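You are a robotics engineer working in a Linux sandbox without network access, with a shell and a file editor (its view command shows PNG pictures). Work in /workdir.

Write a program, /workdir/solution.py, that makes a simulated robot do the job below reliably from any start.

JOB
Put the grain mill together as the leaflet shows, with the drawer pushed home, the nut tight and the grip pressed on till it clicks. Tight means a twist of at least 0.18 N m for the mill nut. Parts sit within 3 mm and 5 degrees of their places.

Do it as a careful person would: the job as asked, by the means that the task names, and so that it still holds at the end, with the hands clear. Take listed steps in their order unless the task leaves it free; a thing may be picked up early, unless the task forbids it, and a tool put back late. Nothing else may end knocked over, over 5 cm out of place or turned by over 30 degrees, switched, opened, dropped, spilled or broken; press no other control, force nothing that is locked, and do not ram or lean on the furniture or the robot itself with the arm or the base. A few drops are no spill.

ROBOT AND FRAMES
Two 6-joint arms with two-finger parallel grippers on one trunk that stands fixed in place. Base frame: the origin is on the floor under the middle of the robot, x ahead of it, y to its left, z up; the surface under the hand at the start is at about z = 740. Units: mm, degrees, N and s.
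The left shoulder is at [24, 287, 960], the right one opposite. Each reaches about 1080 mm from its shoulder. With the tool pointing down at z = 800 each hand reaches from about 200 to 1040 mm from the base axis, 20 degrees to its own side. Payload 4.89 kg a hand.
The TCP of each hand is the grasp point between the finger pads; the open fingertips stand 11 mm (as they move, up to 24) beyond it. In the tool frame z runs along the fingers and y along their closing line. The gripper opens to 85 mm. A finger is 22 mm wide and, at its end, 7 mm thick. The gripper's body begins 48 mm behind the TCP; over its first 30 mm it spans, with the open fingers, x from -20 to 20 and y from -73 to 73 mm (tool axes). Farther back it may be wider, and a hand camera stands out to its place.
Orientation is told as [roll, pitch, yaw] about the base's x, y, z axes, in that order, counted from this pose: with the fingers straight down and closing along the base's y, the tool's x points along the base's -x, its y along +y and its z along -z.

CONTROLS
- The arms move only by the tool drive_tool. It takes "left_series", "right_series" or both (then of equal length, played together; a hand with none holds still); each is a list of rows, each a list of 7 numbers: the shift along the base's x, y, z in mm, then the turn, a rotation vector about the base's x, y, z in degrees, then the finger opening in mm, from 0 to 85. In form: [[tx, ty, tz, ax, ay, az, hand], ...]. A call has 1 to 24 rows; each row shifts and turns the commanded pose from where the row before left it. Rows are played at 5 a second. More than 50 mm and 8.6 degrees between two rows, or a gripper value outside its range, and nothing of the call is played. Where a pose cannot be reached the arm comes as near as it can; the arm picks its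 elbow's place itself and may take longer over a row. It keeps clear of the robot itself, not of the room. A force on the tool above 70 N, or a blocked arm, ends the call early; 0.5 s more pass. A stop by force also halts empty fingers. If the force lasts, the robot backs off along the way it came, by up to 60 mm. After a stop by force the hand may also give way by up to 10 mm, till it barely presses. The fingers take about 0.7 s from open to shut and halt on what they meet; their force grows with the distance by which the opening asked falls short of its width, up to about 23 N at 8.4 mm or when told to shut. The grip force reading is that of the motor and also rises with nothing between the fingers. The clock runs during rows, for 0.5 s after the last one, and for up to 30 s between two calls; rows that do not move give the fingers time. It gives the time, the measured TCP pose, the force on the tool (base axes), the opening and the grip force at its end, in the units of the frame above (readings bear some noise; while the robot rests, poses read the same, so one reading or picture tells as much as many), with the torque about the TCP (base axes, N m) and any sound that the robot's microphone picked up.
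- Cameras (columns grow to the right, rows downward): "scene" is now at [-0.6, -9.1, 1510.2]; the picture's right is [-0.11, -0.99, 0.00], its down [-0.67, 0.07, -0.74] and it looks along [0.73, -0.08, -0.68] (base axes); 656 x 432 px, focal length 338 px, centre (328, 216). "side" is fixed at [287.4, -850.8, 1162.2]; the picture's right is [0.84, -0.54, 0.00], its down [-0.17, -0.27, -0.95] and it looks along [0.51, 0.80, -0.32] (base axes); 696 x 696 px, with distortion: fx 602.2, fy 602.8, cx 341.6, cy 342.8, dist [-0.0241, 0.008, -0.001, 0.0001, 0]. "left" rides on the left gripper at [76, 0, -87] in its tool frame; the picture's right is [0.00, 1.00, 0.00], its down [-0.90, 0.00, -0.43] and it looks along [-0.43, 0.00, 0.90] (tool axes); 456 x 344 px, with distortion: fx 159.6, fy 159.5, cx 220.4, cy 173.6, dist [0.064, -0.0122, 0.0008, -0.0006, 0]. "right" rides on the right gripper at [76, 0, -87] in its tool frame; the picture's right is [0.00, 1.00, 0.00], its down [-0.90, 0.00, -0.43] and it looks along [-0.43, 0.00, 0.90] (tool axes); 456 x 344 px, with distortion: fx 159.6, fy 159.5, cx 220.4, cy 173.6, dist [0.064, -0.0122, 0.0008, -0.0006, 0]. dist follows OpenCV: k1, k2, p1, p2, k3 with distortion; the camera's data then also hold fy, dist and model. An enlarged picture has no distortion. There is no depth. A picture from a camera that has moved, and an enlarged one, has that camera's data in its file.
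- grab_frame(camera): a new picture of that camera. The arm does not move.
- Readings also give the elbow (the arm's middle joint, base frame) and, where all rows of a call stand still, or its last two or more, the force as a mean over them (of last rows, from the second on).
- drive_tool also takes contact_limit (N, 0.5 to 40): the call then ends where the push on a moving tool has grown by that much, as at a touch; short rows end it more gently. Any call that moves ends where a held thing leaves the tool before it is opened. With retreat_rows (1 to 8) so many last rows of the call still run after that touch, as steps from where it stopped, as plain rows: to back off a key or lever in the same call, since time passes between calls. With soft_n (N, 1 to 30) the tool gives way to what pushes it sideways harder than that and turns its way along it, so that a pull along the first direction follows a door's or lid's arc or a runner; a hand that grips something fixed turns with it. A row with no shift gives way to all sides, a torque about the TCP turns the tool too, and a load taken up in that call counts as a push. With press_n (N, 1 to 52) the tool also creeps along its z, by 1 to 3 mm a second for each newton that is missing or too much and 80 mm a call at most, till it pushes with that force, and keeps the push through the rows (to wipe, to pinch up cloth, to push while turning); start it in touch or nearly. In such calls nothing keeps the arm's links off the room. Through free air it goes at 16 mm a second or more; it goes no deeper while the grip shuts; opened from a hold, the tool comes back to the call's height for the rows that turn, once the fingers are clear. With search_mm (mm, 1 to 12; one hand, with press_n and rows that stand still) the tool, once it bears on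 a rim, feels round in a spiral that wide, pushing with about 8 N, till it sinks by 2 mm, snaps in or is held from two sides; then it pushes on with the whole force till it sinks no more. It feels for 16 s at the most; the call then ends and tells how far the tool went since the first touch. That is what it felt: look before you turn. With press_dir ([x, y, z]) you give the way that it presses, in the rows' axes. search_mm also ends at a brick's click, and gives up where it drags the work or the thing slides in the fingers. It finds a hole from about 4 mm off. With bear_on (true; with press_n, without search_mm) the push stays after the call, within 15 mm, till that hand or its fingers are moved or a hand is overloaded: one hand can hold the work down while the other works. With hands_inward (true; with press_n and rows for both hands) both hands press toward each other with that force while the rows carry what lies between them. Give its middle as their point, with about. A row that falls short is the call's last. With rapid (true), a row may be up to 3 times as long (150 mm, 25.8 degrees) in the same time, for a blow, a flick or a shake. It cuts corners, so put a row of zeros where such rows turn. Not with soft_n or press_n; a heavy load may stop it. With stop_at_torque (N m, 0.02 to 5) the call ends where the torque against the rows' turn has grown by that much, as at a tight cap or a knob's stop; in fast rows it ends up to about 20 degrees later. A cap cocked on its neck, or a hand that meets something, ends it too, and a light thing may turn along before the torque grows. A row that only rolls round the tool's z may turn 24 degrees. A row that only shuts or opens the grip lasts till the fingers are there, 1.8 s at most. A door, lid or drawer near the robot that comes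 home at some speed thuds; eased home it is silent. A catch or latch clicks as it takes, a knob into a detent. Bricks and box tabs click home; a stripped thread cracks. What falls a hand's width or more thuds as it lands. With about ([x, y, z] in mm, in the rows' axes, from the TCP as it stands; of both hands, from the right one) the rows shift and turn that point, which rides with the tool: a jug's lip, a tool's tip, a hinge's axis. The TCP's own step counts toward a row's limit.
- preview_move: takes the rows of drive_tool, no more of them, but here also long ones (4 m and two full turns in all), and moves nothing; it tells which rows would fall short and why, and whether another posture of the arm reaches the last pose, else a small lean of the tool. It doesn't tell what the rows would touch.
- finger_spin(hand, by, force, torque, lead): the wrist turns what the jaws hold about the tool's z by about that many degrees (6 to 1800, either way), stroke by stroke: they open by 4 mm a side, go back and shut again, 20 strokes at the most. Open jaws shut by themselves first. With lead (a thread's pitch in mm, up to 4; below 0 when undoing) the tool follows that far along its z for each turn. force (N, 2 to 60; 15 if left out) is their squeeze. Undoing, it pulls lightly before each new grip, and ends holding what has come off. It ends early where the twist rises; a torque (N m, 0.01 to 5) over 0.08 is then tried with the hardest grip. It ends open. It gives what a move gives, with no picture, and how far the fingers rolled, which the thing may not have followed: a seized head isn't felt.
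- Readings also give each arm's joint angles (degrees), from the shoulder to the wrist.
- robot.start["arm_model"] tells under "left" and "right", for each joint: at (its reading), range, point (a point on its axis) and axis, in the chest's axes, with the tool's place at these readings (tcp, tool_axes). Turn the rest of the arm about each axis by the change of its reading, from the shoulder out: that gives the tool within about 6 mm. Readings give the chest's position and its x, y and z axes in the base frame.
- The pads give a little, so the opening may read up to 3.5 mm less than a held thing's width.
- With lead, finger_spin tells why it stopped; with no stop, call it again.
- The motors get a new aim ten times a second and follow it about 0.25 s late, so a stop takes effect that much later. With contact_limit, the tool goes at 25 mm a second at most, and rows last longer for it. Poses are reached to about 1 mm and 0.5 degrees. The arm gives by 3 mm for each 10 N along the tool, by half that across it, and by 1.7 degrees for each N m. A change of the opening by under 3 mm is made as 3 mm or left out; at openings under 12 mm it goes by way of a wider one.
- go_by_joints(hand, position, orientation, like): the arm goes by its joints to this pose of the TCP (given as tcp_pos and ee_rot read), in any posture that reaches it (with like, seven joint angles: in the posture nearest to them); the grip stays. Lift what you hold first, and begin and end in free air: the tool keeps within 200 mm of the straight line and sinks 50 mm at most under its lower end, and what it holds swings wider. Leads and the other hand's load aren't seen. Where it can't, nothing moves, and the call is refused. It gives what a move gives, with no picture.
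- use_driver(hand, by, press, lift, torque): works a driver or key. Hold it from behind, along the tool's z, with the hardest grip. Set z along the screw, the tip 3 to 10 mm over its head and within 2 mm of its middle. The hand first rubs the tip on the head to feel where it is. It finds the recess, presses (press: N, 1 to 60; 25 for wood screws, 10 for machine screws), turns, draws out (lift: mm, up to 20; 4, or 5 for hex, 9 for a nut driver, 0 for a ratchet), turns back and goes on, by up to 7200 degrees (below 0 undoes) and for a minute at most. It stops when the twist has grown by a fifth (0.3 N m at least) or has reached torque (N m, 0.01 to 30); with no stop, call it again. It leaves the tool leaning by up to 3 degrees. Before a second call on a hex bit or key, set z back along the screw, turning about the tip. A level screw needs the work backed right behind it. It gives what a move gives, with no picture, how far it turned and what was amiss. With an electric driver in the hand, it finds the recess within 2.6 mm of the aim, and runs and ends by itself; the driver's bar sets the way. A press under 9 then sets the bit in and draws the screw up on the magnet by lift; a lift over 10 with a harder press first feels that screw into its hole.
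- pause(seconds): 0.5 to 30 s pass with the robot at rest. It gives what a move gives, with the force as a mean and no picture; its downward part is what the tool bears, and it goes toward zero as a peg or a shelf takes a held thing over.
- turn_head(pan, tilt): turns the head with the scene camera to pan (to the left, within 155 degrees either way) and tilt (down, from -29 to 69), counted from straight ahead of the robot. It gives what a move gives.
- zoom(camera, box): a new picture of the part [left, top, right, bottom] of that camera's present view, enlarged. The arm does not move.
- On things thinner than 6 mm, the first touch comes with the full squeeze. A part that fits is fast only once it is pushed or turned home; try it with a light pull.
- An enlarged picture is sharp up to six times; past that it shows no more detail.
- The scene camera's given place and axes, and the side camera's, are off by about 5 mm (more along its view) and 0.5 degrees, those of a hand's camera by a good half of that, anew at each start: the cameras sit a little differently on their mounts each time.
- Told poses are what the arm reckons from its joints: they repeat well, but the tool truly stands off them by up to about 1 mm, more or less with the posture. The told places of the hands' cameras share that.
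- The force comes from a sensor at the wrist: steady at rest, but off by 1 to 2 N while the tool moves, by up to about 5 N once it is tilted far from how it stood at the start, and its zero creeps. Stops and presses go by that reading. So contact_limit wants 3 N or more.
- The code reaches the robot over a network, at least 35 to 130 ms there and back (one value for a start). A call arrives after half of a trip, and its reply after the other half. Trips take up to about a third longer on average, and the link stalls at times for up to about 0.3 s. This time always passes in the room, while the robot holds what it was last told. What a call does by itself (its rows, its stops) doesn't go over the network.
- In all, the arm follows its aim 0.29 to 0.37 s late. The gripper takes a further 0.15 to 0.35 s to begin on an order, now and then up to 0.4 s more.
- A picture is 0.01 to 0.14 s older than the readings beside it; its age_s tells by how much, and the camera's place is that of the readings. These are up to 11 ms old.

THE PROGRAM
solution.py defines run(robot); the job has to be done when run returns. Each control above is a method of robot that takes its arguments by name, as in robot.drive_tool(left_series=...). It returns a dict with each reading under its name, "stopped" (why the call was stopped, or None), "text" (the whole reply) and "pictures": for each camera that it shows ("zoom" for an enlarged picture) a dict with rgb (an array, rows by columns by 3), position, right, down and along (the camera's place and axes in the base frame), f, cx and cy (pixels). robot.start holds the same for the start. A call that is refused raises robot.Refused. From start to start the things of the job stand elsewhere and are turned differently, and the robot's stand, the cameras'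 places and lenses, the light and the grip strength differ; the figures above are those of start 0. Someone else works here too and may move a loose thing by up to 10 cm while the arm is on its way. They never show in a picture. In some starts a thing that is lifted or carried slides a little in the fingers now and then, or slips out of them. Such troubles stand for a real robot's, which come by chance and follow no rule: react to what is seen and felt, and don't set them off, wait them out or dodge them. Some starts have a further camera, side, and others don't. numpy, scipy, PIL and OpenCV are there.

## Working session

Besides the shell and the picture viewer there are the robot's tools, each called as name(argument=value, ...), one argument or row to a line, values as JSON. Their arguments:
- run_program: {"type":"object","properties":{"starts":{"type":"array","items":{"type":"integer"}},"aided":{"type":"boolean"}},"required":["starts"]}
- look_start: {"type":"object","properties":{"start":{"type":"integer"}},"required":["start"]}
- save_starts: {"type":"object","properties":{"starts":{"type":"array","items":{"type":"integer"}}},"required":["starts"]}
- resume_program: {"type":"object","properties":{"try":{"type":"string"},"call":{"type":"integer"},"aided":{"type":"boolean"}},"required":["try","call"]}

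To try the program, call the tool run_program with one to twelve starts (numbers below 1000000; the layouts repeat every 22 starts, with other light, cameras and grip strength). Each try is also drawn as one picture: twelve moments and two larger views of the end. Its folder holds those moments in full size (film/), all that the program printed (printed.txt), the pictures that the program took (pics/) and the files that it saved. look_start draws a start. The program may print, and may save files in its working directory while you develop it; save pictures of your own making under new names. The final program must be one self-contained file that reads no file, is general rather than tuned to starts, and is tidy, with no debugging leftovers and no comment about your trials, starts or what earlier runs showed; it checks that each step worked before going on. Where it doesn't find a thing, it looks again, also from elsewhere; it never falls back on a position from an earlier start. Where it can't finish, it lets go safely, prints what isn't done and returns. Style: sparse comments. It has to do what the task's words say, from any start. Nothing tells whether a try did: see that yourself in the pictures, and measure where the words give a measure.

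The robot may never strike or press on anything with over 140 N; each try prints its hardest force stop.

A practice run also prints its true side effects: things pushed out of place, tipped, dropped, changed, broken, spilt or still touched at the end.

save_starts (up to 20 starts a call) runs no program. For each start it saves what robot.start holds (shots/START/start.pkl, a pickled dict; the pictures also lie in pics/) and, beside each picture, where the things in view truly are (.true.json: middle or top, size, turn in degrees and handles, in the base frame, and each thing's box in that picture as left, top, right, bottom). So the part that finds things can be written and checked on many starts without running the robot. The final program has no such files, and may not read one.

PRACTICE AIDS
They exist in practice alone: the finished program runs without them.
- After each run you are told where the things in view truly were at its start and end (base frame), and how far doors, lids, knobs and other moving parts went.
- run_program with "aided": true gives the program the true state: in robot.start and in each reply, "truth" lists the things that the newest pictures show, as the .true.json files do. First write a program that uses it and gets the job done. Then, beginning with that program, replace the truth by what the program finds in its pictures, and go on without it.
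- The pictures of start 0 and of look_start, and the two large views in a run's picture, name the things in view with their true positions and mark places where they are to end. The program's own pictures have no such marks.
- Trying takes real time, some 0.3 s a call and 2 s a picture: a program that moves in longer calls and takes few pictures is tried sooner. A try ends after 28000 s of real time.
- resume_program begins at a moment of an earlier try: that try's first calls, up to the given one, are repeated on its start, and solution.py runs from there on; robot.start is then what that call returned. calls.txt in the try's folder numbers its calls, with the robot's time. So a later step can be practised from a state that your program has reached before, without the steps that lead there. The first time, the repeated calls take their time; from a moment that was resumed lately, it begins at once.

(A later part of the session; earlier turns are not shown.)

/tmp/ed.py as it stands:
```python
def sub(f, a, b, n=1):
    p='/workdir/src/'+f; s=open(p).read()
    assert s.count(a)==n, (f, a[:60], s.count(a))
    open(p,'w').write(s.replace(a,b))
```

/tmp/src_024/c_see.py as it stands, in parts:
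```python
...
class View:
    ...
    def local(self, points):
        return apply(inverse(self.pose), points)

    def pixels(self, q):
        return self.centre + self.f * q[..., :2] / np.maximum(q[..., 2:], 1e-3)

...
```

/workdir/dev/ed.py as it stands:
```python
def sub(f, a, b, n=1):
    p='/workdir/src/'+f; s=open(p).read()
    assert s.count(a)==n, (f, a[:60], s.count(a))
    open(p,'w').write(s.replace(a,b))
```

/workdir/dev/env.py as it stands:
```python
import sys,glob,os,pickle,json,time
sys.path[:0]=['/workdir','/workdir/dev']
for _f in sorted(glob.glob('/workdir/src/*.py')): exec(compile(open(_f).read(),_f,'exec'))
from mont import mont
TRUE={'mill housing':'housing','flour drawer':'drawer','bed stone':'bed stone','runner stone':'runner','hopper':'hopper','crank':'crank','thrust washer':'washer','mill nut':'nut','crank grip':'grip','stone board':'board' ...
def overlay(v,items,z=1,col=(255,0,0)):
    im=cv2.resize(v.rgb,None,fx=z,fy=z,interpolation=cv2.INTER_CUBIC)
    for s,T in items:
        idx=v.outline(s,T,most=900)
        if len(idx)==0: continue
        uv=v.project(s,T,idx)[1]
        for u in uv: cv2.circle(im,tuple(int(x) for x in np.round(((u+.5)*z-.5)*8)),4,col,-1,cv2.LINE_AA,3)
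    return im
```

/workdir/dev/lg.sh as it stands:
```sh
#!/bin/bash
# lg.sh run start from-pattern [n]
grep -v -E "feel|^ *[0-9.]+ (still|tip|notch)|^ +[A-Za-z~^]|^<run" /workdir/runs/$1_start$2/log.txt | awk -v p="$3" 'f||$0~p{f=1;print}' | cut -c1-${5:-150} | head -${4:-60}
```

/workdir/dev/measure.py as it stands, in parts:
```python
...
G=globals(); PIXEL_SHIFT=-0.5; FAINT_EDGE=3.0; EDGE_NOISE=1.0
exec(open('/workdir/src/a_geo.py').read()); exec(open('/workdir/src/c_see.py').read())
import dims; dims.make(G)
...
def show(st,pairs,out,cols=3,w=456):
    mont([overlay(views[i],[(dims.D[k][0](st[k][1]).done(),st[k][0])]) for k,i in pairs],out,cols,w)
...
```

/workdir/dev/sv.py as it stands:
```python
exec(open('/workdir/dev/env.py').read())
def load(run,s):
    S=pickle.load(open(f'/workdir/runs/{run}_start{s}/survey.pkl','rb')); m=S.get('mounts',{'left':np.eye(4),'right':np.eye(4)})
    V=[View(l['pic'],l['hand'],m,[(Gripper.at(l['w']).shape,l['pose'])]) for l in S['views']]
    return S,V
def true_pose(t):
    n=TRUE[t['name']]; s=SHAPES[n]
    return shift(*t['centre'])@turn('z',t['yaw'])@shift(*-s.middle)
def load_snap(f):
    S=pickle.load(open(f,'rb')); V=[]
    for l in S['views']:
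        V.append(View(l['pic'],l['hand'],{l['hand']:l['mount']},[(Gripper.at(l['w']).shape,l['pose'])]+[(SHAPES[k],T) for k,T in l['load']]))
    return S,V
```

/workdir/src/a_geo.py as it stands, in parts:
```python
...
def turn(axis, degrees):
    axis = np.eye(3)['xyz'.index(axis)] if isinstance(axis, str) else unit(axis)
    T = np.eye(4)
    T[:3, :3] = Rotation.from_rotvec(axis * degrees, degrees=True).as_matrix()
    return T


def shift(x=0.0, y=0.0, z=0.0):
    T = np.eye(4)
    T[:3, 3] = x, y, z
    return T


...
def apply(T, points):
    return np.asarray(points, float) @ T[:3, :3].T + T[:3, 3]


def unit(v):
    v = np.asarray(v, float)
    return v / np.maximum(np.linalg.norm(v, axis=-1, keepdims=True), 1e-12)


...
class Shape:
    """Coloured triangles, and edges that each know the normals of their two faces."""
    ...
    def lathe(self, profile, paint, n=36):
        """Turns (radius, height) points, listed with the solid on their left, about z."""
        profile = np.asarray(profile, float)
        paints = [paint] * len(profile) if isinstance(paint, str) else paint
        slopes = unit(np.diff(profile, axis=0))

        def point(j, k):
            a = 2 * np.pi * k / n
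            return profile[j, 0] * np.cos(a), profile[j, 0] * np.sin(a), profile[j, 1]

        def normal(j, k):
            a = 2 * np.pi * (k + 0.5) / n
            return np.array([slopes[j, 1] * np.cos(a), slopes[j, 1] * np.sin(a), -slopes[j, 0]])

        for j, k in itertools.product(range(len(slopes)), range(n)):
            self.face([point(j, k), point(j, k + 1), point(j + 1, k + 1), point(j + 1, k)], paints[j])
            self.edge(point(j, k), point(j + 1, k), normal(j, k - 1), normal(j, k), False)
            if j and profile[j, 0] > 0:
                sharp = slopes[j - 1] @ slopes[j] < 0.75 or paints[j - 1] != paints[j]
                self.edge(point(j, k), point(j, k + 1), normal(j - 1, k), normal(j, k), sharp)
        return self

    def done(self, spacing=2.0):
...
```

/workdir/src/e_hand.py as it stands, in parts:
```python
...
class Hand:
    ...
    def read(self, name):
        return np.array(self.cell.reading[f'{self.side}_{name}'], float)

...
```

run_program(
  starts=[0,1,2,3,4,5],
  aided=true,
)

```text
start 0: the program ran to its end; ended at 931 s after 435 calls; force stops 0; side effects: none; picture: runs/025_start0/film.png
truly, at the start (base frame, mm): mill housing middle [833.0, -61.0, 841.0], turned -92.0 degrees; bed stone middle [682.0, 168.0, 758.0], turned 96.0 degrees; runner stone middle [703.0, 250.0, 790.0], turned -82.0 degrees; hopper middle [836.0, 285.0, 795.0], turned 40.0 degrees; crank middle [890.0, -283.0, 771.0], turned -90.0 degrees; thrust washer middle [805.0, -380.0, 758.0], turned -90.0 degrees; flour drawer middle [727.0, -252.0, 774.0], turned 91.0 degrees; crank grip middle [962.0, -406.0, 753.0], turned -11.0 degrees; mill nut middle [665.0, -374.0, 749.0], turned 105.0 degrees; stone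 board middle [786.0, 201.0, 744.0], turned -82.0 degrees
truly, at the end (base frame, mm): mill housing middle [625.0, -57.0, 841.0], turned -86.0 degrees; bed stone middle [625.0, -57.0, 834.0], turned -86.0 degrees; runner stone middle [624.0, -56.0, 886.0], turned -85.0 degrees; hopper middle [625.0, -57.0, 868.0], turned 16.0 degrees; crank middle [625.0, -70.0, 935.0], turned -87.0 degrees; thrust washer middle [624.0, -57.0, 929.0], turned -67.0 degrees; flour drawer middle [608.0, -59.0, 780.0], turned -86.0 degrees; crank grip middle [629.0, -141.0, 948.0], turned -16.0 degrees; mill nut middle [625.0, -57.0, 939.0], turned -11.0 degrees
truly, parts that move: light switch rocker turns from -7 (shut) to 7 (open) degrees: -7 at the start, -7 to -7 on the way, -7 at the end
DONE 931.1

start 1: the program ran to its end; ended at 788 s after 396 calls; force stops 0; side effects: none; picture: runs/025_start1/film.png
truly, at the start (base frame, mm): mill housing middle [825.0, 35.0, 841.0], turned -83.0 degrees; bed stone middle [666.0, 217.0, 758.0], turned -115.0 degrees; runner stone middle [713.0, 345.0, 790.0], turned -92.0 degrees; hopper middle [814.0, 225.0, 795.0], turned -6.0 degrees; crank middle [933.0, -292.0, 763.0], turned 167.0 degrees; thrust washer middle [817.0, -282.0, 758.0], turned -93.0 degrees; flour drawer middle [700.0, -171.0, 774.0], turned -1.0 degrees; crank grip middle [836.0, -129.0, 761.0], turned 30.0 degrees; mill nut middle [653.0, -272.0, 748.0], turned 2.0 degrees; stone board middle [786.0, 283.0, 744.0], turned -92.0 degrees; crank board middle [820.0, -212.0, 748.0], turned -93.0 degrees
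truly, at the end (base frame, mm): mill housing middle [624.0, 38.0, 841.0], turned -78.0 degrees; bed stone middle [625.0, 38.0, 834.0], turned -79.0 degrees; runner stone middle [625.0, 38.0, 886.0], turned -138.0 degrees; hopper middle [625.0, 38.0, 868.0], turned -24.0 degrees; crank middle [628.0, 24.0, 935.0], turned -79.0 degrees; thrust washer middle [624.0, 38.0, 930.0], turned -95.0 degrees; flour drawer middle [608.0, 35.0, 780.0], turned -78.0 degrees; crank grip middle [642.0, -46.0, 949.0], turned 119.0 degrees; mill nut middle [624.0, 38.0, 940.0], turned 93.0 degrees
DONE 787.6

start 2: the program ran to its end; ended at 3076 s after 1399 calls; force stops 0; side effects: none; picture: runs/025_start2/film.png
truly, at the start (base frame, mm): mill housing middle [798.0, 135.0, 841.0], turned 87.0 degrees; bed stone middle [726.0, 350.0, 758.0], turned -155.0 degrees; runner stone middle [780.0, 430.0, 790.0], turned -90.0 degrees; hopper middle [919.0, 372.0, 795.0], turned -112.0 degrees; crank middle [922.0, -77.0, 771.0], turned -90.0 degrees; thrust washer middle [837.0, -174.0, 758.0], turned -90.0 degrees; flour drawer middle [770.0, -48.0, 774.0], turned 156.0 degrees; crank grip middle [976.0, -301.0, 753.0], turned -141.0 degrees; mill nut middle [719.0, -174.0, 756.0], turned -74.0 degrees; stone board middle [855.0, 370.0, 744.0], turned -90.0 degrees; crank board middle [837.0, -104.0, 748.0], turned -90.0 degrees
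truly, at the end (base frame, mm): mill housing middle [639.0, 136.0, 841.0], turned 77.0 degrees; bed stone middle [639.0, 137.0, 834.0], turned -106.0 degrees; runner stone middle [639.0, 136.0, 886.0], turned -89.0 degrees; hopper middle [639.0, 137.0, 868.0], turned -138.0 degrees; crank middle [638.0, 149.0, 935.0], turned 95.0 degrees; thrust washer middle [639.0, 136.0, 930.0], turned -7.0 degrees; flour drawer middle [656.0, 133.0, 780.0], turned 77.0 degrees; crank grip middle [976.0, -301.0, 753.0], turned -141.0 degrees; mill nut middle [639.0, 137.0, 940.0], turned -139.0 degrees; crank board middle [837.0, -104.0, 748.0], turned -90.0 degrees; stone board middle [855.0, 370.0, 744.0], turned -90.0 degrees
Setback: the crank has shifted in the fingers.
Setback: the crank is not where it was.
Setback: the crank has shifted in the fingers.
Setback: the nut slipped out of the fingers.
Setback: the nut is not tight.
Setback: the nut is not tight.
Setback: the nut is not tight.
Setback: the fingers did not close on the nut.
Setback: the nut is not tight.
Setback: the fingers did not close on the nut.
Setback: the fingers did not close on the nut.
FAILED Setback('too many setbacks')

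start 3: the program ran to its end; ended at 861 s after 416 calls; force stops 0; side effects: none; picture: runs/025_start3/film.png
truly, at the start (base frame, mm): mill housing middle [885.0, -72.0, 841.0], turned 80.0 degrees; bed stone middle [794.0, 154.0, 758.0], turned 11.0 degrees; runner stone middle [826.0, 235.0, 790.0], turned -79.0 degrees; hopper middle [954.0, 250.0, 795.0], turned 31.0 degrees; crank middle [990.0, -283.0, 771.0], turned -90.0 degrees; thrust washer middle [905.0, -380.0, 758.0], turned -90.0 degrees; flour drawer middle [785.0, -251.0, 774.0], turned 84.0 degrees; crank grip middle [890.0, -205.0, 761.0], turned -178.0 degrees; mill nut middle [799.0, -385.0, 756.0], turned -36.0 degrees; crank board middle [905.0, -310.0, 748.0], turned -90.0 degrees
truly, at the end (base frame, mm): mill housing middle [695.0, -71.0, 841.0], turned 57.0 degrees; bed stone middle [695.0, -72.0, 834.0], turned -124.0 degrees; runner stone middle [695.0, -71.0, 886.0], turned -123.0 degrees; hopper middle [695.0, -71.0, 868.0], turned 4.0 degrees; crank middle [703.0, -60.0, 935.0], turned 54.0 degrees; thrust washer middle [694.0, -71.0, 929.0], turned -87.0 degrees; flour drawer middle [709.0, -80.0, 780.0], turned 57.0 degrees; crank grip middle [745.0, -2.0, 948.0], turned 180.0 degrees; mill nut middle [695.0, -71.0, 939.0], turned -105.0 degrees
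truly, parts that move: light switch rocker turns from -7 (shut) to 7 (open) degrees: -7 at the start, -7 to -7 on the way, -7 at the end
DONE 861.3

start 4: the program ran to its end; ended at 870 s after 411 calls; force stops 0; side effects: none; picture: runs/025_start4/film.png
truly, at the start (base frame, mm): mill housing middle [864.0, -2.0, 841.0], turned -89.0 degrees; bed stone middle [717.0, 183.0, 758.0], turned 161.0 degrees; runner stone middle [768.0, 313.0, 790.0], turned -96.0 degrees; hopper middle [912.0, 223.0, 795.0], turned -11.0 degrees; crank middle [940.0, -233.0, 771.0], turned -90.0 degrees; thrust washer middle [855.0, -330.0, 758.0], turned -90.0 degrees; flour drawer middle [825.0, -207.0, 774.0], turned -128.0 degrees; crank grip middle [978.0, -365.0, 761.0], turned -76.0 degrees; mill nut middle [737.0, -334.0, 756.0], turned 15.0 degrees; crank board middle [855.0, -260.0, 748.0], turned -90.0 degrees
truly, at the end (base frame, mm): mill housing middle [639.0, 0.0, 841.0], turned -86.0 degrees; bed stone middle [639.0, 1.0, 834.0], turned 94.0 degrees; runner stone middle [640.0, 0.0, 886.0], turned -145.0 degrees; hopper middle [639.0, 0.0, 868.0], turned -40.0 degrees; crank middle [640.0, -13.0, 935.0], turned -86.0 degrees; thrust washer middle [639.0, 1.0, 929.0], turned -64.0 degrees; flour drawer middle [622.0, -1.0, 780.0], turned -86.0 degrees; crank grip middle [645.0, -84.0, 948.0], turned -38.0 degrees; mill nut middle [639.0, 0.0, 939.0], turned -27.0 degrees
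DONE 870.0

start 5: the program ran to its end; ended at 881 s after 415 calls; force stops 0; side effects: none; picture: runs/025_start5/film.png
truly, at the start (base frame, mm): mill housing middle [884.0, -20.0, 841.0], turned -90.0 degrees; bed stone middle [829.0, 125.0, 758.0], turned -148.0 degrees; runner stone middle [780.0, 287.0, 790.0], turned -90.0 degrees; hopper middle [939.0, 296.0, 795.0], turned 65.0 degrees; crank middle [944.0, -216.0, 771.0], turned -91.0 degrees; thrust washer middle [847.0, -324.0, 758.0], turned -95.0 degrees; flour drawer middle [746.0, -209.0, 774.0], turned 20.0 degrees; crank grip middle [914.0, -365.0, 761.0], turned -128.0 degrees; mill nut middle [772.0, -318.0, 756.0], turned -95.0 degrees; crank board middle [853.0, -255.0, 748.0], turned -95.0 degrees; stone board middle [855.0, 227.0, 744.0], turned -90.0 degrees
truly, at the end (base frame, mm): mill housing middle [659.0, -8.0, 841.0], turned -76.0 degrees; bed stone middle [658.0, -8.0, 834.0], turned -77.0 degrees; runner stone middle [659.0, -8.0, 886.0], turned -135.0 degrees; hopper middle [658.0, -8.0, 868.0], turned 48.0 degrees; crank middle [662.0, -21.0, 935.0], turned -77.0 degrees; thrust washer middle [659.0, -8.0, 929.0], turned -84.0 degrees; flour drawer middle [642.0, -13.0, 780.0], turned -76.0 degrees; crank grip middle [678.0, -91.0, 948.0], turned -103.0 degrees; mill nut middle [659.0, -8.0, 939.0], turned -148.0 degrees
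truly, parts that move: light switch rocker turns from -7 (shut) to 7 (open) degrees: -7 at the start, -7 to -7 on the way, -7 at the end
DONE 880.7
```

```bash
cd /workdir; dev/lg.sh 025 2 before_crank 140 170 | grep -v -E "refit|  find "; grep -h twists runs/025_start[01345]/log.txt
```

```text
 409.3 STATE before_crank 241
 409.3 plan crank Way 4.6 right (array([ 0.04,  0.17, -0.98]), array([ 1., -0., 24.]), 2.0)
 420.6 study crank 0.71 0.77 moved [-0.2 -0.5  0. ] tilt 0.0 ERR[-1.  -1.  -0.7] yaw-0.1 t0
 422.8 study crank 0.66 0.7 moved [-0.5 -0.5  0. ] tilt 0.0 ERR[-1.2 -1.  -0.7] yaw-0.1 t0
 422.8 plan crank Way 4.0 right (array([ 0.04,  0.17, -0.98]), array([ 1., -0., 24.]), 2.0)
 433.6 closed crank 33.2 28.8 [ 0.3  0.7 -0.1] [-0.3 -0.9  0.3]
 435.4 lifted 33.2 [ 0.2  0.3 -2.7] [-0.06  0.04 -0.04]
 445.0 mill housing 0.75 [-1.3 -0.4  0.9] 0.1 ERR[-0.5 -0.3  1.5] yaw0.0 t0
 445.0 hex 0.79 -0.1 ERR[-0.3  0.1  1.1] yaw120.3 t0
 447.1 load crank 0.28 [-4.36  1.75  4.66] [ 3.8 -1.  -1.8] ERR[ 1.8 -7.2 -2.9] yaw-12.7 t2
 447.1 SETBACK the crank has shifted in the fingers
 448.8 STATE setback264 264
 464.5 put down crank [ 594.94 -386.74  741.08] askew 0 tool [-0.16 -0.06 -0.98] [ 1.   0.3 -0.6]
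 490.9 find crank 0.67 ERR[-2.5 -1.9 -0.1] yaw-0.5 t0
 490.9 plan crank Way 2.5 right (array([-0., -0., -1.]), array([ 0., -0., 24.]), 1.3)
 499.7 study crank 0.83 0.88 moved [ 0.8  0.6 -0. ] tilt 0.0 ERR[-1.7 -1.3 -0.1] yaw-0.4 t0
 501.9 study crank 0.45 0.05 moved [ 0.9  0.8 -0. ] tilt 0.0 ERR[-50.6 -73.1  -0.1] yaw-2.4 t0
 501.9 SETBACK the crank is not where it was
 503.3 STATE setback305 305
 523.1 find rests 0.58 
 523.1 find crank 0.57 ERR[-1.  -0.1 -0. ] yaw0.1 t0
 533.5 study crank 0.83 0.87 moved [-0.2  0.  -0. ] tilt 0.0 ERR[-1.2 -0.1 -0.1] yaw-0.1 t0
 537.5 study crank 0.82 0.9 moved [ 0.  -0.2 -0. ] tilt 0.0 ERR[-1.  -0.3 -0.1] yaw-0.1 t0
 537.5 plan crank Way 2.7 right (array([ 0.,  0., -1.]), array([ 0., -0., 24.]), 1.3)
 542.7 study crank 0.84 0.87 moved [-0.1  0.3 -0. ] tilt 0.0 ERR[-1.1  0.  -0.1] yaw-0.1 t0
 544.7 study crank 0.82 0.87 moved [-0.1  0.2 -0. ] tilt 0.0 ERR[-1.2 -0.1 -0.1] yaw-0.1 t0
 544.7 plan crank Way 2.5 right (array([ 0., -0., -1.]), array([ 0., -0., 24.]), 1.3)
 554.1 closed crank 33.2 28.7 [ 1.3 -0.6  0.6] [-0.1  0.3  0.2]
 555.9 lifted 33.2 [ 0.9 -0.6 -1.9] [ 0.07  0.13 -0.01]
 565.2 mill housing 0.85 [-1.3 -0.9  0.2] -0.5 ERR[-1.7 -1.7  1.4] yaw0.0 t0
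 565.2 hex 0.7 0.1 ERR[-1.4 -0.8  1.2] yaw120.4 t0
 567.3 load crank 0.75 [ 0.59  0.6  -1.41] [-0.1 -0.3 -0.2] ERR[-1.1 -1.2  1.7] yaw-0.6 t0
 576.5 bears crank [ 0.3 -1.1  7.4] [ 0.9 -0.4 -1.5]
 576.5 load crank 0.72 [ 0.45  0.24 -0.53] [ 0.4 -1.1 -0.8] ERR[-1.4 -1.4  1.8] yaw0.2 t0
 598.4 bears crank [3.2 0.6 6.9] [ 0.8 -0.6 -1.7]
 598.4 load crank 0.32 [ 0.1   0.93 -0.22] [-0.6 -1.8 -2.3] ERR[ 0.6 -0.4  1.5] yaw-10.5 t0
 598.4 SETBACK the crank has shifted in the fingers
 599.9 STATE setback373 373
 615.0 put down crank [ 592.38 -368.12  743.83] askew 1 tool [ 0.  0. -1.] [-0.9 -0.3  1.6]
 636.8 find rests 0.58 
 636.8 find crank 0.72 ERR[-1.9 -0.7 -0.1] yaw-0.2 t0
 636.8 plan crank Way 2.6 right (array([-0.,  0., -1.]), array([ 0., -0., 24.]), 1.3)
 644.9 study crank 0.77 0.83 moved [ 0.5  0.8 -0. ] tilt 0.0 ERR[-1.5  0.  -0.1] yaw-0.3 t0
 647.1 study crank 0.79 0.86 moved [ 0.8  0.8 -0. ] tilt 0.0 ERR[-1.1  0.  -0.1] yaw-0.2 t0
 647.1 plan crank Way 2.5 right (array([-0.,  0., -1.]), array([ 0., -0., 24.]), 1.3)
 656.7 closed crank 33.2 28.8 [ 0.6 -0.5  1. ] [ 0.   0.3 -0.1]
 658.5 lifted 33.2 [ 0.7 -0.3 -2. ] [ 0.03  0.1  -0.02]
 668.2 mill housing 0.84 [-2.  -2.   0.5] 0.2 ERR[-1.7 -1.7  1.6] yaw0.0 t0
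 668.2 hex 0.75 0.8 ERR[-2.  -1.3  1.3] yaw120.2 t0
 670.4 load crank 0.75 [ 0.52  0.65 -1.68] [-0.3 -0.7 -0.1] ERR[-1.5 -0.6  1.2] yaw-0.1 t1
 678.2 bears crank [ 0.3 -0.1  7.8] [ 0.8 -0.7 -1.2]
 678.2 load crank 0.71 [ 0.33 -0.11 -0.01] [ 0.2 -0.4 -0.1] ERR[-1.5 -1.4  1.9] yaw-0.7 t0
 687.0 bears crank [0.9 1.1 0.4] [ 0.9 -1.  -1.8]
 693.8 mill housing 0.73 [-0.2 -0.4 -0.1] 0.0 ERR[-1.6 -1.6  1.4] yaw0.1 t0
 693.8 confirm crank 0.71 [ 0.8 -0.7 -0.1] 0.7 13.3 ERR[-1.5 -1.3  0.9] yaw-0.4 t0
 693.8 plan crank Way 0.5 left (array([ 0.,  0., -1.]), array([-85.,   0.,  40.]), 0.0)
 712.9 closed crank 8.0 29.1 [-0.4 -0.2  0.7] [-0.2 -0.3 -0.1]
 722.5 mill housing 0.71 [ 2.6  1.8 -0.5] -0.2 ERR[1.  0.3 0.9] yaw-0.1 t0
 722.5 confirm crank 0.66 [-0.9 -0.5 -1.6] 0.4 1.2 ERR[ 1.  -0.3 -1.2] yaw-0.5 t0
 724.0 STATE before_washer 467
 724.0 plan washer Way 3.2 right (array([ 0., -0., -1.]), array([ 0.,  0., 20.]), 0.5)
 734.1 study washer 0.82 0.87 moved [ 0.5 -0.4  0. ] tilt 0.0 ERR[-0.5 -1.  -0.9] yaw89.6 t0
 736.2 study washer 0.78 0.85 moved [ 0.5 -0.3 -0. ] tilt 0.0 ERR[-0.5 -0.9 -0.9] yaw89.6 t0
 736.2 plan washer Way 2.9 right (array([-0.,  0., -1.]), array([ 0.,  0., 20.]), 0.5)
 745.3 closed washer 26.0 28.6 [ 0.8 -0.6  1.5] [0.5 0.7 0.2]
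 747.1 lifted 26.0 [ 0.5 -0.4  0.4] [ 0.04  0.08 -0.01]
 753.7 mill housing 0.85 [-2.9 -1.3  0.4] 0.1 ERR[-1.9 -1.   1.2] yaw-0.0 t0
 755.7 load washer 0.88 [ 0.69 -0.73 -0.42] [ 0.3  0.3 -0. ] ERR[-0.2 -0.4 -0.6] yaw89.6 t1
 765.6 bears washer [0.8 0.  2.7] [ 0.5 -0.2  0.9]
 772.5 mill housing 0.8 [-0.5 -0.7  0.1] 0.0 ERR[-1.5 -1.4  1.4] yaw0.0 t0
 772.5 confirm washer 0.86 [ 0.7  0.6 -0.2] 0.3 -0.0 ERR[-1.2 -0.7  0.8] yaw90.0 t0
 773.8 STATE before_nut 504
 773.8 plan nut Way 1.2 right (array([ 0.,  0., -1.]), array([ 0., -0., 25.]), 0.0)
 778.5 study nut 0.84 0.91 moved [-0.2 -0.5 -0. ] tilt 0.0 ERR[-1.4 -1.6  0.2] yaw75.5 t0
 780.6 study nut 0.85 0.92 moved [ 0.  -0.3 -0. ] tilt 0.0 ERR[-1.1 -1.3  0.2] yaw75.5 t0
 780.6 plan nut Way 1.2 right (array([-0., -0., -1.]), array([ 0., -0., 25.]), 0.0)
 790.5 closed nut 29.5 28.7 [ 0.7 -0.4  1.7] [ 0.1 -0.2  0.7]
 792.3 lifted 29.5 [ 0.4 -0.3 -0.3] [ 0.03  0.06 -0.01]
 794.9 HEARD thud
 794.9 LOST nut [728.  -7. 901.]
 794.9 SETBACK the nut slipped out of the fingers
 795.9 STATE setback518 518
 822.2 find nut 0.48 ERR[ 0.1  0.9 -4.8] yaw32.2 t180
 830.3 study nut 0.67 0.77 moved [-2.5 -1.5 -1.8] tilt 0.0 ERR[-2.3 -0.6  0. ] yaw32.9 t180
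 834.4 study nut 0.65 0.77 moved [-1.7 -2.5 -1.8] tilt 0.0 ERR[-1.5 -1.6  0. ] yaw33.1 t180
 834.4 plan nut Way 1.7 right (array([ 0., -0., -1.]), array([ 0.,  0., 25.]), 0.0)
 840.0 study nut 0.66 0.78 moved [ 2.3 -0.1 -0. ] tilt 0.0 ERR[ 0.8 -1.7  0. ] yaw33.2 t180
 842.0 study nut 0.69 0.79 moved [ 2.7 -0.2  0. ] tilt 0.0 ERR[ 1.2 -1.9  0. ] yaw33.3 t180
 842.0 plan nut Way 2.0 right (array([ 0.,  0., -1.]), array([ 0.,  0., 25.]), 0.0)
 848.5 study nut 0.66 0.65 moved [-1.5  0.4 -0. ] tilt 0.0 ERR[-0.3 -1.5  0. ] yaw33.4 t180
 857.9 closed nut 29.2 28.6 [ 0.5 -0.6  1.3] [ 0.3 -0.3 -0.4]
 859.7 lifted 29.2 [ 0.9 -0.7 -0.8] [ 0.1   0.15 -0.01]
 865.9 mill housing 0.83 [-2.1 -1.2 -0.1] 0.0 ERR[-2.  -1.2  1. ] yaw-0.0 t0
 868.0 load nut 0.64 [ 0.43 -0.1   3.8 ] [-0.2 -1.6  0. ] ERR[-1.6 -0.6 -3.6] yaw32.8 t180
 876.8 bears nut [-0.2  0.1 -2.5] [ 0.8 -0.3  0.4]
 927.6 spun None 720.0 [ 1.5  0.7 26.2] [-0.9  1.6 16.1]
 978.6 spun None 720.0 [ 2.   1.6 29. ] [-0.6  2.2 15.7]
1041.2 spun None 720.0 [ 1.5  1.7 31.9] [-0.8  1.9 15.5]
1091.3 spun None 720.0 [ 1.8  1.3 38. ] [-1.1  1.9 15.1]
1092.9 spun the grip shut on nothing 0.0 [ 0.1  5.1 42.1] [-0.7  1.6 15.2]
1139.0 twists [0.05 0.04 0.03 0.04 0.04 0.04 0.04 0.04 0.05 0.04 0.04 0.04 0.04 0.04 0.04 0.03 0.04 0.04 0.04 0.04 0.02 0.03 0.03 0.03 0.04 0.04 0.03 0.04 0.04 0.04]
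1186.6 twists [0.09 0.08 0.1  0.09 0.09 0.08 0.08 0.06 0.07 0.08 0.08 0.07 0.07 0.07 0.08 0.09 0.09 0.07 0.08 0.09 0.09 0.09 0.07 0.11 0.08 0.11 0.1  0.12 0.09 0.11]
1234.5 twists [0.01 0.03 0.03 0.04 0.04 0.04 0.02 0.03 0.02 0.03 0.04 0.03 0.03 0.05 0.04 0.04 0.04 0.04 0.03 0.06 0.05 0.06 0.04 0.05 0.04 0.03 0.05 0.06 0.04 0.05]
1281.9 twists [0.01 0.01 0.   0.01 0.01 0.   0.   0.01 0.01 0.01 0.   0.01 0.01 0.   0.   0.   0.01 0.02 0.01 0.01 0.01 0.01 0.01 0.   0.01 0.01 0.01 0.01 0.01 0.  ]
1283.5 SETBACK the nut is not tight
1284.6 STATE setback719 719
1306.1 find rests 0.64 
1306.1 find nut 0.0 ERR[-1.3  0.2  0.3] yaw-162.0 t180
1306.1 plan nut Way 2.4 right (array([ 0.,  0., -1.]), array([ 0., -0., 25.]), 0.0)
1315.7 mill housing 0.85 [-1.4 -0.3  0.5] -0.4 ERR[-1.6 -1.1  1.2] yaw-0.0 t0
1328.1 closed nut 29.5 28.9 [ 0.9 -0.1  1.3] [ 0.  -0.3  0.1]
1381.6 spun None 720.0 [ 2.1  0.9 27.4] [-0.2 -0.2 37. ]
1434.1 spun None 720.0 [ 1.7  0.8 27.2] [-0.3 -0.2 36.3]
1486.3 spun None 720.0 [ 1.5  0.7 28.6] [ 0.2 -0.1 35.7]
1538.6 spun None 720.0 [ 0.9  0.2 29.2] [ 0.9 -0.2 35.7]
1590.2 spun None 720.0 [ 1.9 -0.3 30.1] [ 1.5 -0.5 35.4]
1653.7 spun None 720.0 [ 2.3  0.3 31.5] [ 2.  -1.3 34.8]
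1699.3 twists [0.02 0.01 0.02 0.01 0.01 0.   0.01 0.01 0.02 0.02 0.01 0.01 0.01 0.01 0.   0.   0.01 0.01 0.01 0.   0.   0.02 0.02 0.02 0.03 0.01 0.01 0.01 0.02 0.01]
1747.0 twists [-0.01  0.   -0.01  0.   -0.01 -0.01 -0.01  0.   -0.01  0.   -0.01 -0.01  0.   -0.01 -0.01  0.   -0.01  0.    0.   -0.01  0.    0.    0.   -0.01 -0.01  0.01
1794.4 twists [ 0.   -0.01 -0.01  0.    0.   -0.02 -0.01 -0.02 -0.01  0.   -0.01 -0.01 -0.01 -0.01 -0.01  0.   -0.01 -0.01 -0.01 -0.01  0.   -0.01 -0.01  0.    0.    0.  
1841.4 twists [-0.01 -0.01  0.   -0.01  0.    0.    0.   -0.01 -0.01 -0.01 -0.01  0.   -0.01 -0.01  0.    0.   -0.01 -0.01 -0.01  0.   -0.02 -0.01 -0.01  0.    0.    0.  
 833.7 twists [ 0.1   0.11  0.1   0.1   0.12  0.09  0.07  0.04 -0.05  0.01  0.12  0.16  0.19  0.18  0.22  0.21  0.2   0.26  0.23  0.26  0.26  0.28  0.21  0.29  0.25  0.24  0.28  0.25  0.25  0.22]
 843.0 twists [ 0.1   0.1   0.12  0.09  0.07  0.04 -0.05  0.01  0.12  0.16  0.19  0.18  0.22  0.21  0.2   0.26  0.23  0.26  0.26  0.28  0.21  0.29  0.25  0.24  0.28  0.25  0.25  0.22  0.19  0.32]
 704.4 twists [0.48]
 771.6 twists [ 0.14  0.16  0.14  0.15  0.16  0.16  0.2   0.22  0.21  0.16  0.13  0.14  0.13  0.14  0.1   0.08  0.09  0.03  0.01 -0.07  0.13  0.18  0.23  0.26  0.27  0.19  0.3   0.34]
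 780.4 twists [ 0.1   0.1   0.09  0.09  0.05  0.01 -0.01 -0.06  0.1   0.15  0.15  0.19  0.16  0.21  0.2   0.19  0.24  0.22  0.26  0.29  0.33]
 768.7 twists [ 0.14  0.16  0.16  0.16  0.19  0.18  0.19  0.17  0.18  0.17  0.19  0.16  0.17  0.16  0.17  0.12  0.13  0.1   0.06  0.03  0.01 -0.04 -0.08  0.03  0.14  0.19  0.27  0.23  0.27  0.29]
 791.2 twists [ 0.17  0.19  0.16  0.17  0.16  0.17  0.12  0.13  0.1   0.06  0.03  0.01 -0.04 -0.08  0.03  0.14  0.19  0.27  0.23  0.27  0.29  0.03 -0.04 -0.08 -0.13  0.06  0.18  0.26  0.28  0.32]
```

```bash
cd /workdir; grep -H -E "bears (crank|nut|washer|grip)|spun|confirm (crank|drawer)" runs/025_start[01345]/log.txt | cut -c15-16,25-125; ls runs/025_start2/snap*nut*jpg | head -20
```

```text
0/ 224.1 confirm drawer 0.66 [ 0.7 -0.8  0. ] 0.1 0.0 ERR[-0.9  0.1 -0.3] yaw0.4 t0
0/ 481.6 bears crank [ 0.7 -0.4  7.7] [ 0.3 -0.5 -1.4]
0/ 493.2 bears crank [-0.9  0.9  0.3] [-0.2 -0.3 -1.9]
0/ 501.0 confirm crank 0.79 [-1.  -0.6 -0.7] 0.1 1.4 ERR[-0.8 -0.1  0.3] yaw-0.3 t0
0/ 545.2 bears washer [-0.2 -0.1  7.5] [-0.3 -0.3  1.1]
0/ 598.1 bears nut [ 0.1 -0.5  7.9] [-0.6  0.7 -0.5]
0/ 644.2 spun None 720.0 [ 1.   0.7 33.1] [ -0.5  -2.2 -65.4]
0/ 698.5 spun None 720.0 [ 0.9  0.7 31.2] [ -1.   -2.2 -65.3]
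0/ 752.8 spun None 720.0 [ 1.2  1.2 28.7] [ -1.8  -2.1 -64.5]
0/ 777.6 spun the twist at the wrist rose to the torque asked for 80.0 [ 1.5  1.1 28.3] [-2.5  0.2 -5.9
0/ 888.6 bears grip [0.2 0.1 0.7] [ 0.4 -0.2  2.9]
1/ 208.7 confirm drawer 0.62 [-0.7 -1.   0. ] 0.0 -0.1 ERR[0.7 1.1 0.5] yaw-0.2 t0
1/ 441.1 bears crank [ 0.4 -0.  -0.1] [-0.1  0.7 -2. ]
1/ 448.1 confirm crank 0.76 [-0.6  0.4 -0.5] 0.6 0.1 ERR[ 0.4 -1.2  1.7] yaw-0.2 t0
1/ 486.4 bears washer [0.1 0.5 8.8] [0.4 1.3 1. ]
1/ 528.9 bears nut [ 0.1 -0.1  9.7] [ 0.6 -0.1  1.4]
1/ 538.8 bears nut [ 2.  -0.2  5.9] [0.5 0.9 0. ]
1/ 591.5 spun None 720.0 [-0.9  1.1 28. ] [-0.4 -1.3  1.4]
1/ 644.8 spun None 720.0 [-0.3  0.8 25.8] [-0.4 -1.5  1.3]
1/ 697.0 spun the twist at the wrist rose to the torque asked for 620.0 [-0.5  1.3 22.2] [  0.2  -1.1 -
1/ 750.5 bears grip [-0.1 -0.6 -0.8] [2.5 0.1 2.2]
3/ 207.6 confirm drawer 0.79 [-0.2 -0.7  0. ] 0.0 0.2 ERR[-0.3 -1.2 -0.9] yaw0.4 t0
3/ 447.4 bears crank [ 0.1 -0.3 -0.4] [ 0.6  1.  -1.6]
3/ 454.6 confirm crank 0.77 [-0.  -0.3 -0.2] 0.2 -0.0 ERR[ 0.8 -0.3  0.3] yaw0.6 t0
3/ 495.0 bears washer [ 0.4 -0.1  6.7] [-0.2 -0.6  0.4]
3/ 542.0 bears nut [-0.2 -0.1  6.1] [ 0.  -0.1  0.9]
3/ 594.6 spun None 720.0 [-0.2  1.5 28.7] [-0.8  1.  37.5]
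3/ 649.5 spun None 720.0 [-0.3  1.  26.5] [-0.7  1.  38.1]
3/ 705.9 spun None 720.0 [ 0.2  1.6 23.6] [-0.7  1.1 38.9]
3/ 722.7 spun the twist at the wrist rose to the torque asked for 60.0 [-0.7  0.9 23.4] [-0.4  1.3 35.8
3/ 820.2 bears grip [0.6 0.2 1.7] [-0.1 -2.2 -0.5]
4/ 222.2 confirm drawer 0.65 [ 0.4 -0.2  0. ] 0.1 0.1 ERR[ 2.  -1.5 -0.9] yaw0.6 t0
4/ 471.3 bears crank [ 0.2  0.6 -0.5] [0.9 0.6 1.7]
4/ 478.8 confirm crank 0.79 [-0.2  0.5 -0.8] 0.3 0.2 ERR[-0.3 -1.8 -0.2] yaw0.2 t0
4/ 521.9 bears washer [-0.1  0.7  7.2] [0.5 0.6 0.8]
4/ 569.0 bears nut [0.4 0.8 6.5] [ 1.4 -0.3  0.8]
4/ 611.4 spun None 720.0 [ 0.   2.5 29.5] [   0.3    0.6 -105.5]
4/ 664.2 spun None 720.0 [ 0.   1.4 27. ] [   0.4   -0.1 -105.5]
4/ 716.7 spun None 720.0 [ 0.1  1.6 24.9] [   0.1   -0.5 -105.7]
4/ 742.5 spun the twist at the wrist rose to the torque asked for 59.0 [ 0.7  2.6 24.1] [-0.2  0.1 60.2
4/ 829.3 bears grip [ 0.2 -0.2  0.9] [-1.7  0.7 -0.5]
5/ 222.4 confirm drawer 0.76 [ 0.5 -1.2  0. ] 0.1 -0.0 ERR[ 2.4  0.7 -1.3] yaw0.4 t0
5/ 440.8 bears crank [0.8 0.5 0.4] [ 0.6  1.2 -1.3]
5/ 448.4 confirm crank 0.78 [-0.9  0.8 -0.7] 0.6 0.4 ERR[ 0.9  0.2 -0.2] yaw0.4 t0
5/ 491.8 bears washer [-0.1  0.3  3. ] [1.  0.9 1.1]
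5/ 536.5 bears nut [0.4 0.2 7. ] [0.5 0.7 1.6]
5/ 589.8 spun None 720.0 [-1.1 -0.7 29.5] [-0.4  0.8 45.1]
5/ 644.5 spun None 720.0 [-0.7 -0.5 26.9] [-0.3  1.  45.5]
5/ 699.0 spun None 720.0 [-1.2 -1.  24.5] [-0.4  1.1 45.6]
5/ 716.5 spun the twist at the wrist rose to the torque asked for 58.0 [-0.7 -0.6 24.2] [-0.3  0.8 32.8
5/ 842.1 bears grip [-0.  -0.2  1. ] [4.1 0.3 4.1]
runs/025_start2/snap_072_study_nut.jpg
runs/025_start2/snap_073_study_nut.jpg
runs/025_start2/snap_076_study_nut.jpg
runs/025_start2/snap_077_study_nut.jpg
runs/025_start2/snap_078_study_nut.jpg
runs/025_start2/snap_079_study_nut.jpg
runs/025_start2/snap_080_study_nut.jpg
runs/025_start2/snap_082_load_nut.jpg
```

```bash
cd /workdir; cat > dev/show.py <<'EOF'
exec(open('/workdir/dev/sv.py').read())
# show.py out name files... : crops round the fitted thing, raw and overlaid
out,name=sys.argv[1:3]; ims=[]
for f in sys.argv[3:]:
    S,V=load_snap(f)
    for v in V:
        T=S['fit'][0]; s=SHAPES[name]; uv=v.pixels(v.local(apply(T,s.cloud))); c=(uv.min(0)+uv.max(0))/2; r=np.ptp(uv,axis=0).max()*0.62
        for im in (v.rgb,overlay(v,[(s,T)])):
            ims.append(cv2.resize(cv2.getRectSubPix(np.ascontiguousarray(im),(int(2*r),int(2*r)),tuple(map(float,c))),(250,250),interpolation=cv2.INTER_CUBIC))
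ims+=[ims[0]*0]*(-len(ims)%4)
cv2.imwrite(out,np.vstack([np.hstack(ims[i:i+4]) for i in range(0,len(ims),4)])[...,::-1])
EOF
export OMP_NUM_THREADS=1; python dev/show.py /tmp/a.png nut runs/025_start2/snap_073_study_nut.pkl runs/025_start2/snap_077_study_nut.pkl runs/025_start2/snap_082_load_nut.pkl; grep -A12 "LOST nut" runs/025_start2/log.txt | grep -v still| cut -c1-100 | tail -3;  grep "refit nut" runs/025_start2/log.txt
```

```text
 830.3 refit nut 0.67 0.67 16.4
 830.3 study nut 0.67 0.77 moved [-2.5 -1.5 -1.8] tilt 0.0 ERR[-2.3 -0.6  0. ] yaw32.9 t180
 834.4 refit nut 0.64 0.65 0.9
 778.5 refit nut 0.85 0.84 0.7
 780.6 refit nut 0.86 0.85 0.7
 830.3 refit nut 0.67 0.67 16.4
 834.4 refit nut 0.64 0.65 0.9
 840.0 refit nut 0.68 0.66 10.3
 842.0 refit nut 0.66 0.69 8.7
 848.5 refit nut 0.66 0.66 2.4
```

View /tmp/a.png

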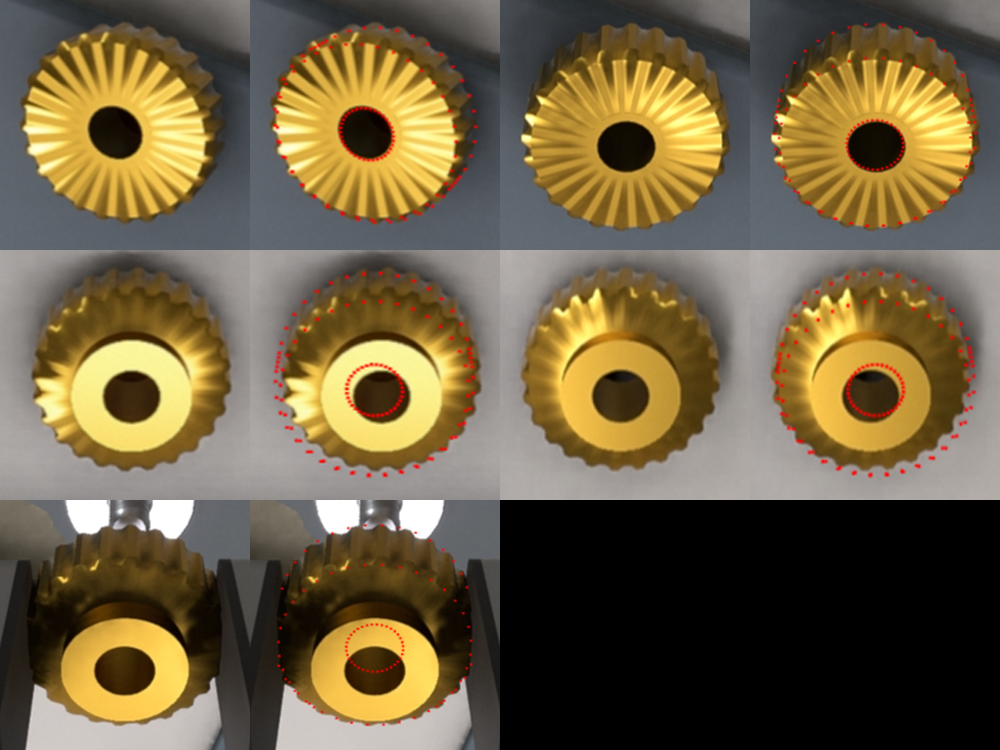

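```bash
cd /workdir; cat > /tmp/n.py <<'EOF'
exec(open('/workdir/dev/sv.py').read())
sets=[load_snap(f'runs/025_start2/snap_{n}.pkl') for n in ('077_study_nut','080_study_nut','082_load_nut')]
ups=[load_snap(f) for f in sorted(glob.glob('runs/025_start*/snap_*study_nut.pkl')) if 'start2' not in f][1::2]
def mk(rb,hb,zl,R=14.8):
    return Shape().lathe([(4.2,0),(rb,0),(rb,hb),(R,zl),(R,14.8),(14.2,16),(4.2,16),(4.2,0)],'brass').done()
def go(s,S,V,flip):
    T=S['fit'][0]
    if flip: T=T@shift(z=16)@turn('x',180)
    return fit(s,T,V,(4,4,3,.01,.01,.01),(3,2,1.2,.7,.5))
res=[]
for rb,hb,zl in itertools.product((8.4,8.8,9.2),(2.5,3.2,4,4.8),(5.5,6.3,7,7.7)):
    s=mk(rb,hb,zl); res.append((np.mean([go(s,S,V,1)[1] for S,V in sets]),rb,hb,zl))
res.sort(reverse=True); print(np.round(res[:8],2))
s=mk(*res[0][1:])
for S,V in sets+ups: print([ (round(r[1],2),round(apply(r[0],s.middle)[2],1)) for r in (go(s,S,V,f) for f in (0,1))], S['truth']['mill nut']['tilt'],S['truth']['mill nut']['centre'][2])
ims=[]
for S,V in sets:
    T=go(s,S,V,1)[0]; v=V[-1]; uv=v.pixels(v.local(apply(T,s.cloud))); c=(uv.min(0)+uv.max(0))/2; r=np.ptp(uv,axis=0).max()*0.62
    ims.append(cv2.resize(cv2.getRectSubPix(overlay(v,[(s,T)]),(int(2*r),int(2*r)),tuple(map(float,c))),(330,330),interpolation=cv2.INTER_CUBIC))
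cv2.imwrite('/tmp/a.png',np.hstack(ims)[...,::-1])
EOF
export OMP_NUM_THREADS=1; python /tmp/n.py
```

```text
[[0.75 9.2  3.2  5.5 ]
 [0.75 9.2  2.5  5.5 ]
 [0.75 9.2  4.   5.5 ]
 [0.74 9.2  4.8  5.5 ]
 [0.73 8.8  4.   5.5 ]
 [0.73 8.8  4.8  5.5 ]
 [0.72 8.8  3.2  5.5 ]
 [0.71 8.8  2.5  5.5 ]]
[(np.float64(0.64), np.float64(743.9)), (np.float64(0.79), np.float64(748.1))] 180 748.0
[(np.float64(0.63), np.float64(743.5)), (np.float64(0.73), np.float64(747.9))] 180 748.0
[(np.float64(0.66), np.float64(973.4)), (np.float64(0.74), np.float64(973.5))] 180 976.0
[(np.float64(0.8), np.float64(750.5)), (np.float64(0.58), np.float64(753.6))] 10 749.0
[(np.float64(0.84), np.float64(749.7)), (np.float64(0.5), np.float64(755.3))] 0 748.0
[(np.float64(0.82), np.float64(757.0)), (np.float64(0.56), np.float64(762.8))] 0 756.0
[(np.float64(0.8), np.float64(756.5)), (np.float64(0.57), np.float64(761.3))] 0 756.0
[(np.float64(0.83), np.float64(757.1)), (np.float64(0.54), np.float64(762.7))] 0 756.0
```

View /tmp/a.png

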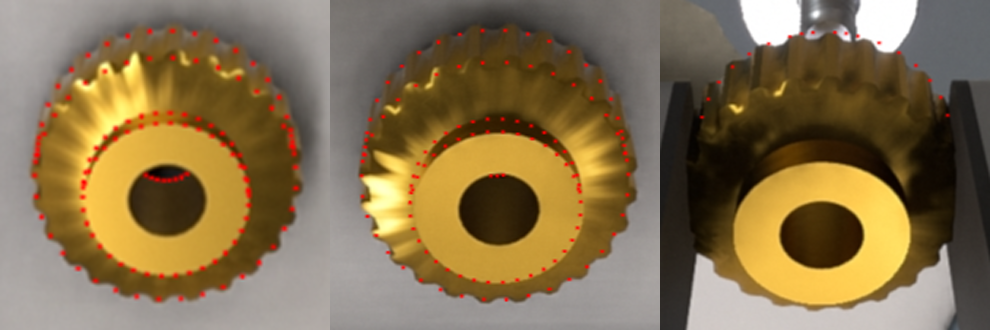

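```bash
cd /workdir; python - <<'EOF'
exec(open('/workdir/dev/ed.py').read())
sub('a_geo.py', """            if j and profile[j, 0] > 0:
""", """            if (j or closed) and profile[j, 0] > 0:
""")
sub('a_geo.py', """        slopes = unit(np.diff(profile, axis=0))
""", """        slopes, closed = unit(np.diff(profile, axis=0)), (profile[0] == profile[-1]).all()
""")
EOF
sed -i 's/(8.4,8.8,9.2),(2.5,3.2,4,4.8),(5.5,6.3,7,7.7)/(8.8,9.0,9.2),(2.5,3,3.5,4),(4.5,5,5.5,6)/; s/sets=\[load_snap(f.runs\/025_start2\/snap_{n}.pkl.) for n in (.077_study_nut.,.080_study_nut.,.082_load_nut.)\]/sets=[load_snap(f"runs\/025_start2\/snap_{n}.pkl") for n in ("077_study_nut","080_study_nut")]/' /tmp/n.py; export OMP_NUM_THREADS=1; python /tmp/n.py | sed 's/np.float64//g'
```

```text
[[0.78 9.2  3.   5.5 ]
 [0.78 9.2  3.5  5.5 ]
 [0.78 9.2  3.5  6.  ]
 [0.78 9.2  3.   6.  ]
 [0.78 9.2  3.5  5.  ]
 [0.77 9.2  2.5  5.5 ]
 [0.77 9.2  4.   5.5 ]
 [0.77 9.2  3.   5.  ]]
[((0.63), (744.0)), ((0.81), (748.2))] 180 748.0
[((0.61), (743.5)), ((0.75), (748.0))] 180 748.0
[((0.79), (750.5)), ((0.56), (753.8))] 10 749.0
[((0.84), (749.7)), ((0.49), (755.3))] 0 748.0
[((0.82), (757.0)), ((0.52), (762.7))] 0 756.0
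[((0.81), (756.5)), ((0.56), (760.5))] 0 756.0
[((0.83), (757.2)), ((0.51), (762.6))] 0 756.0
```

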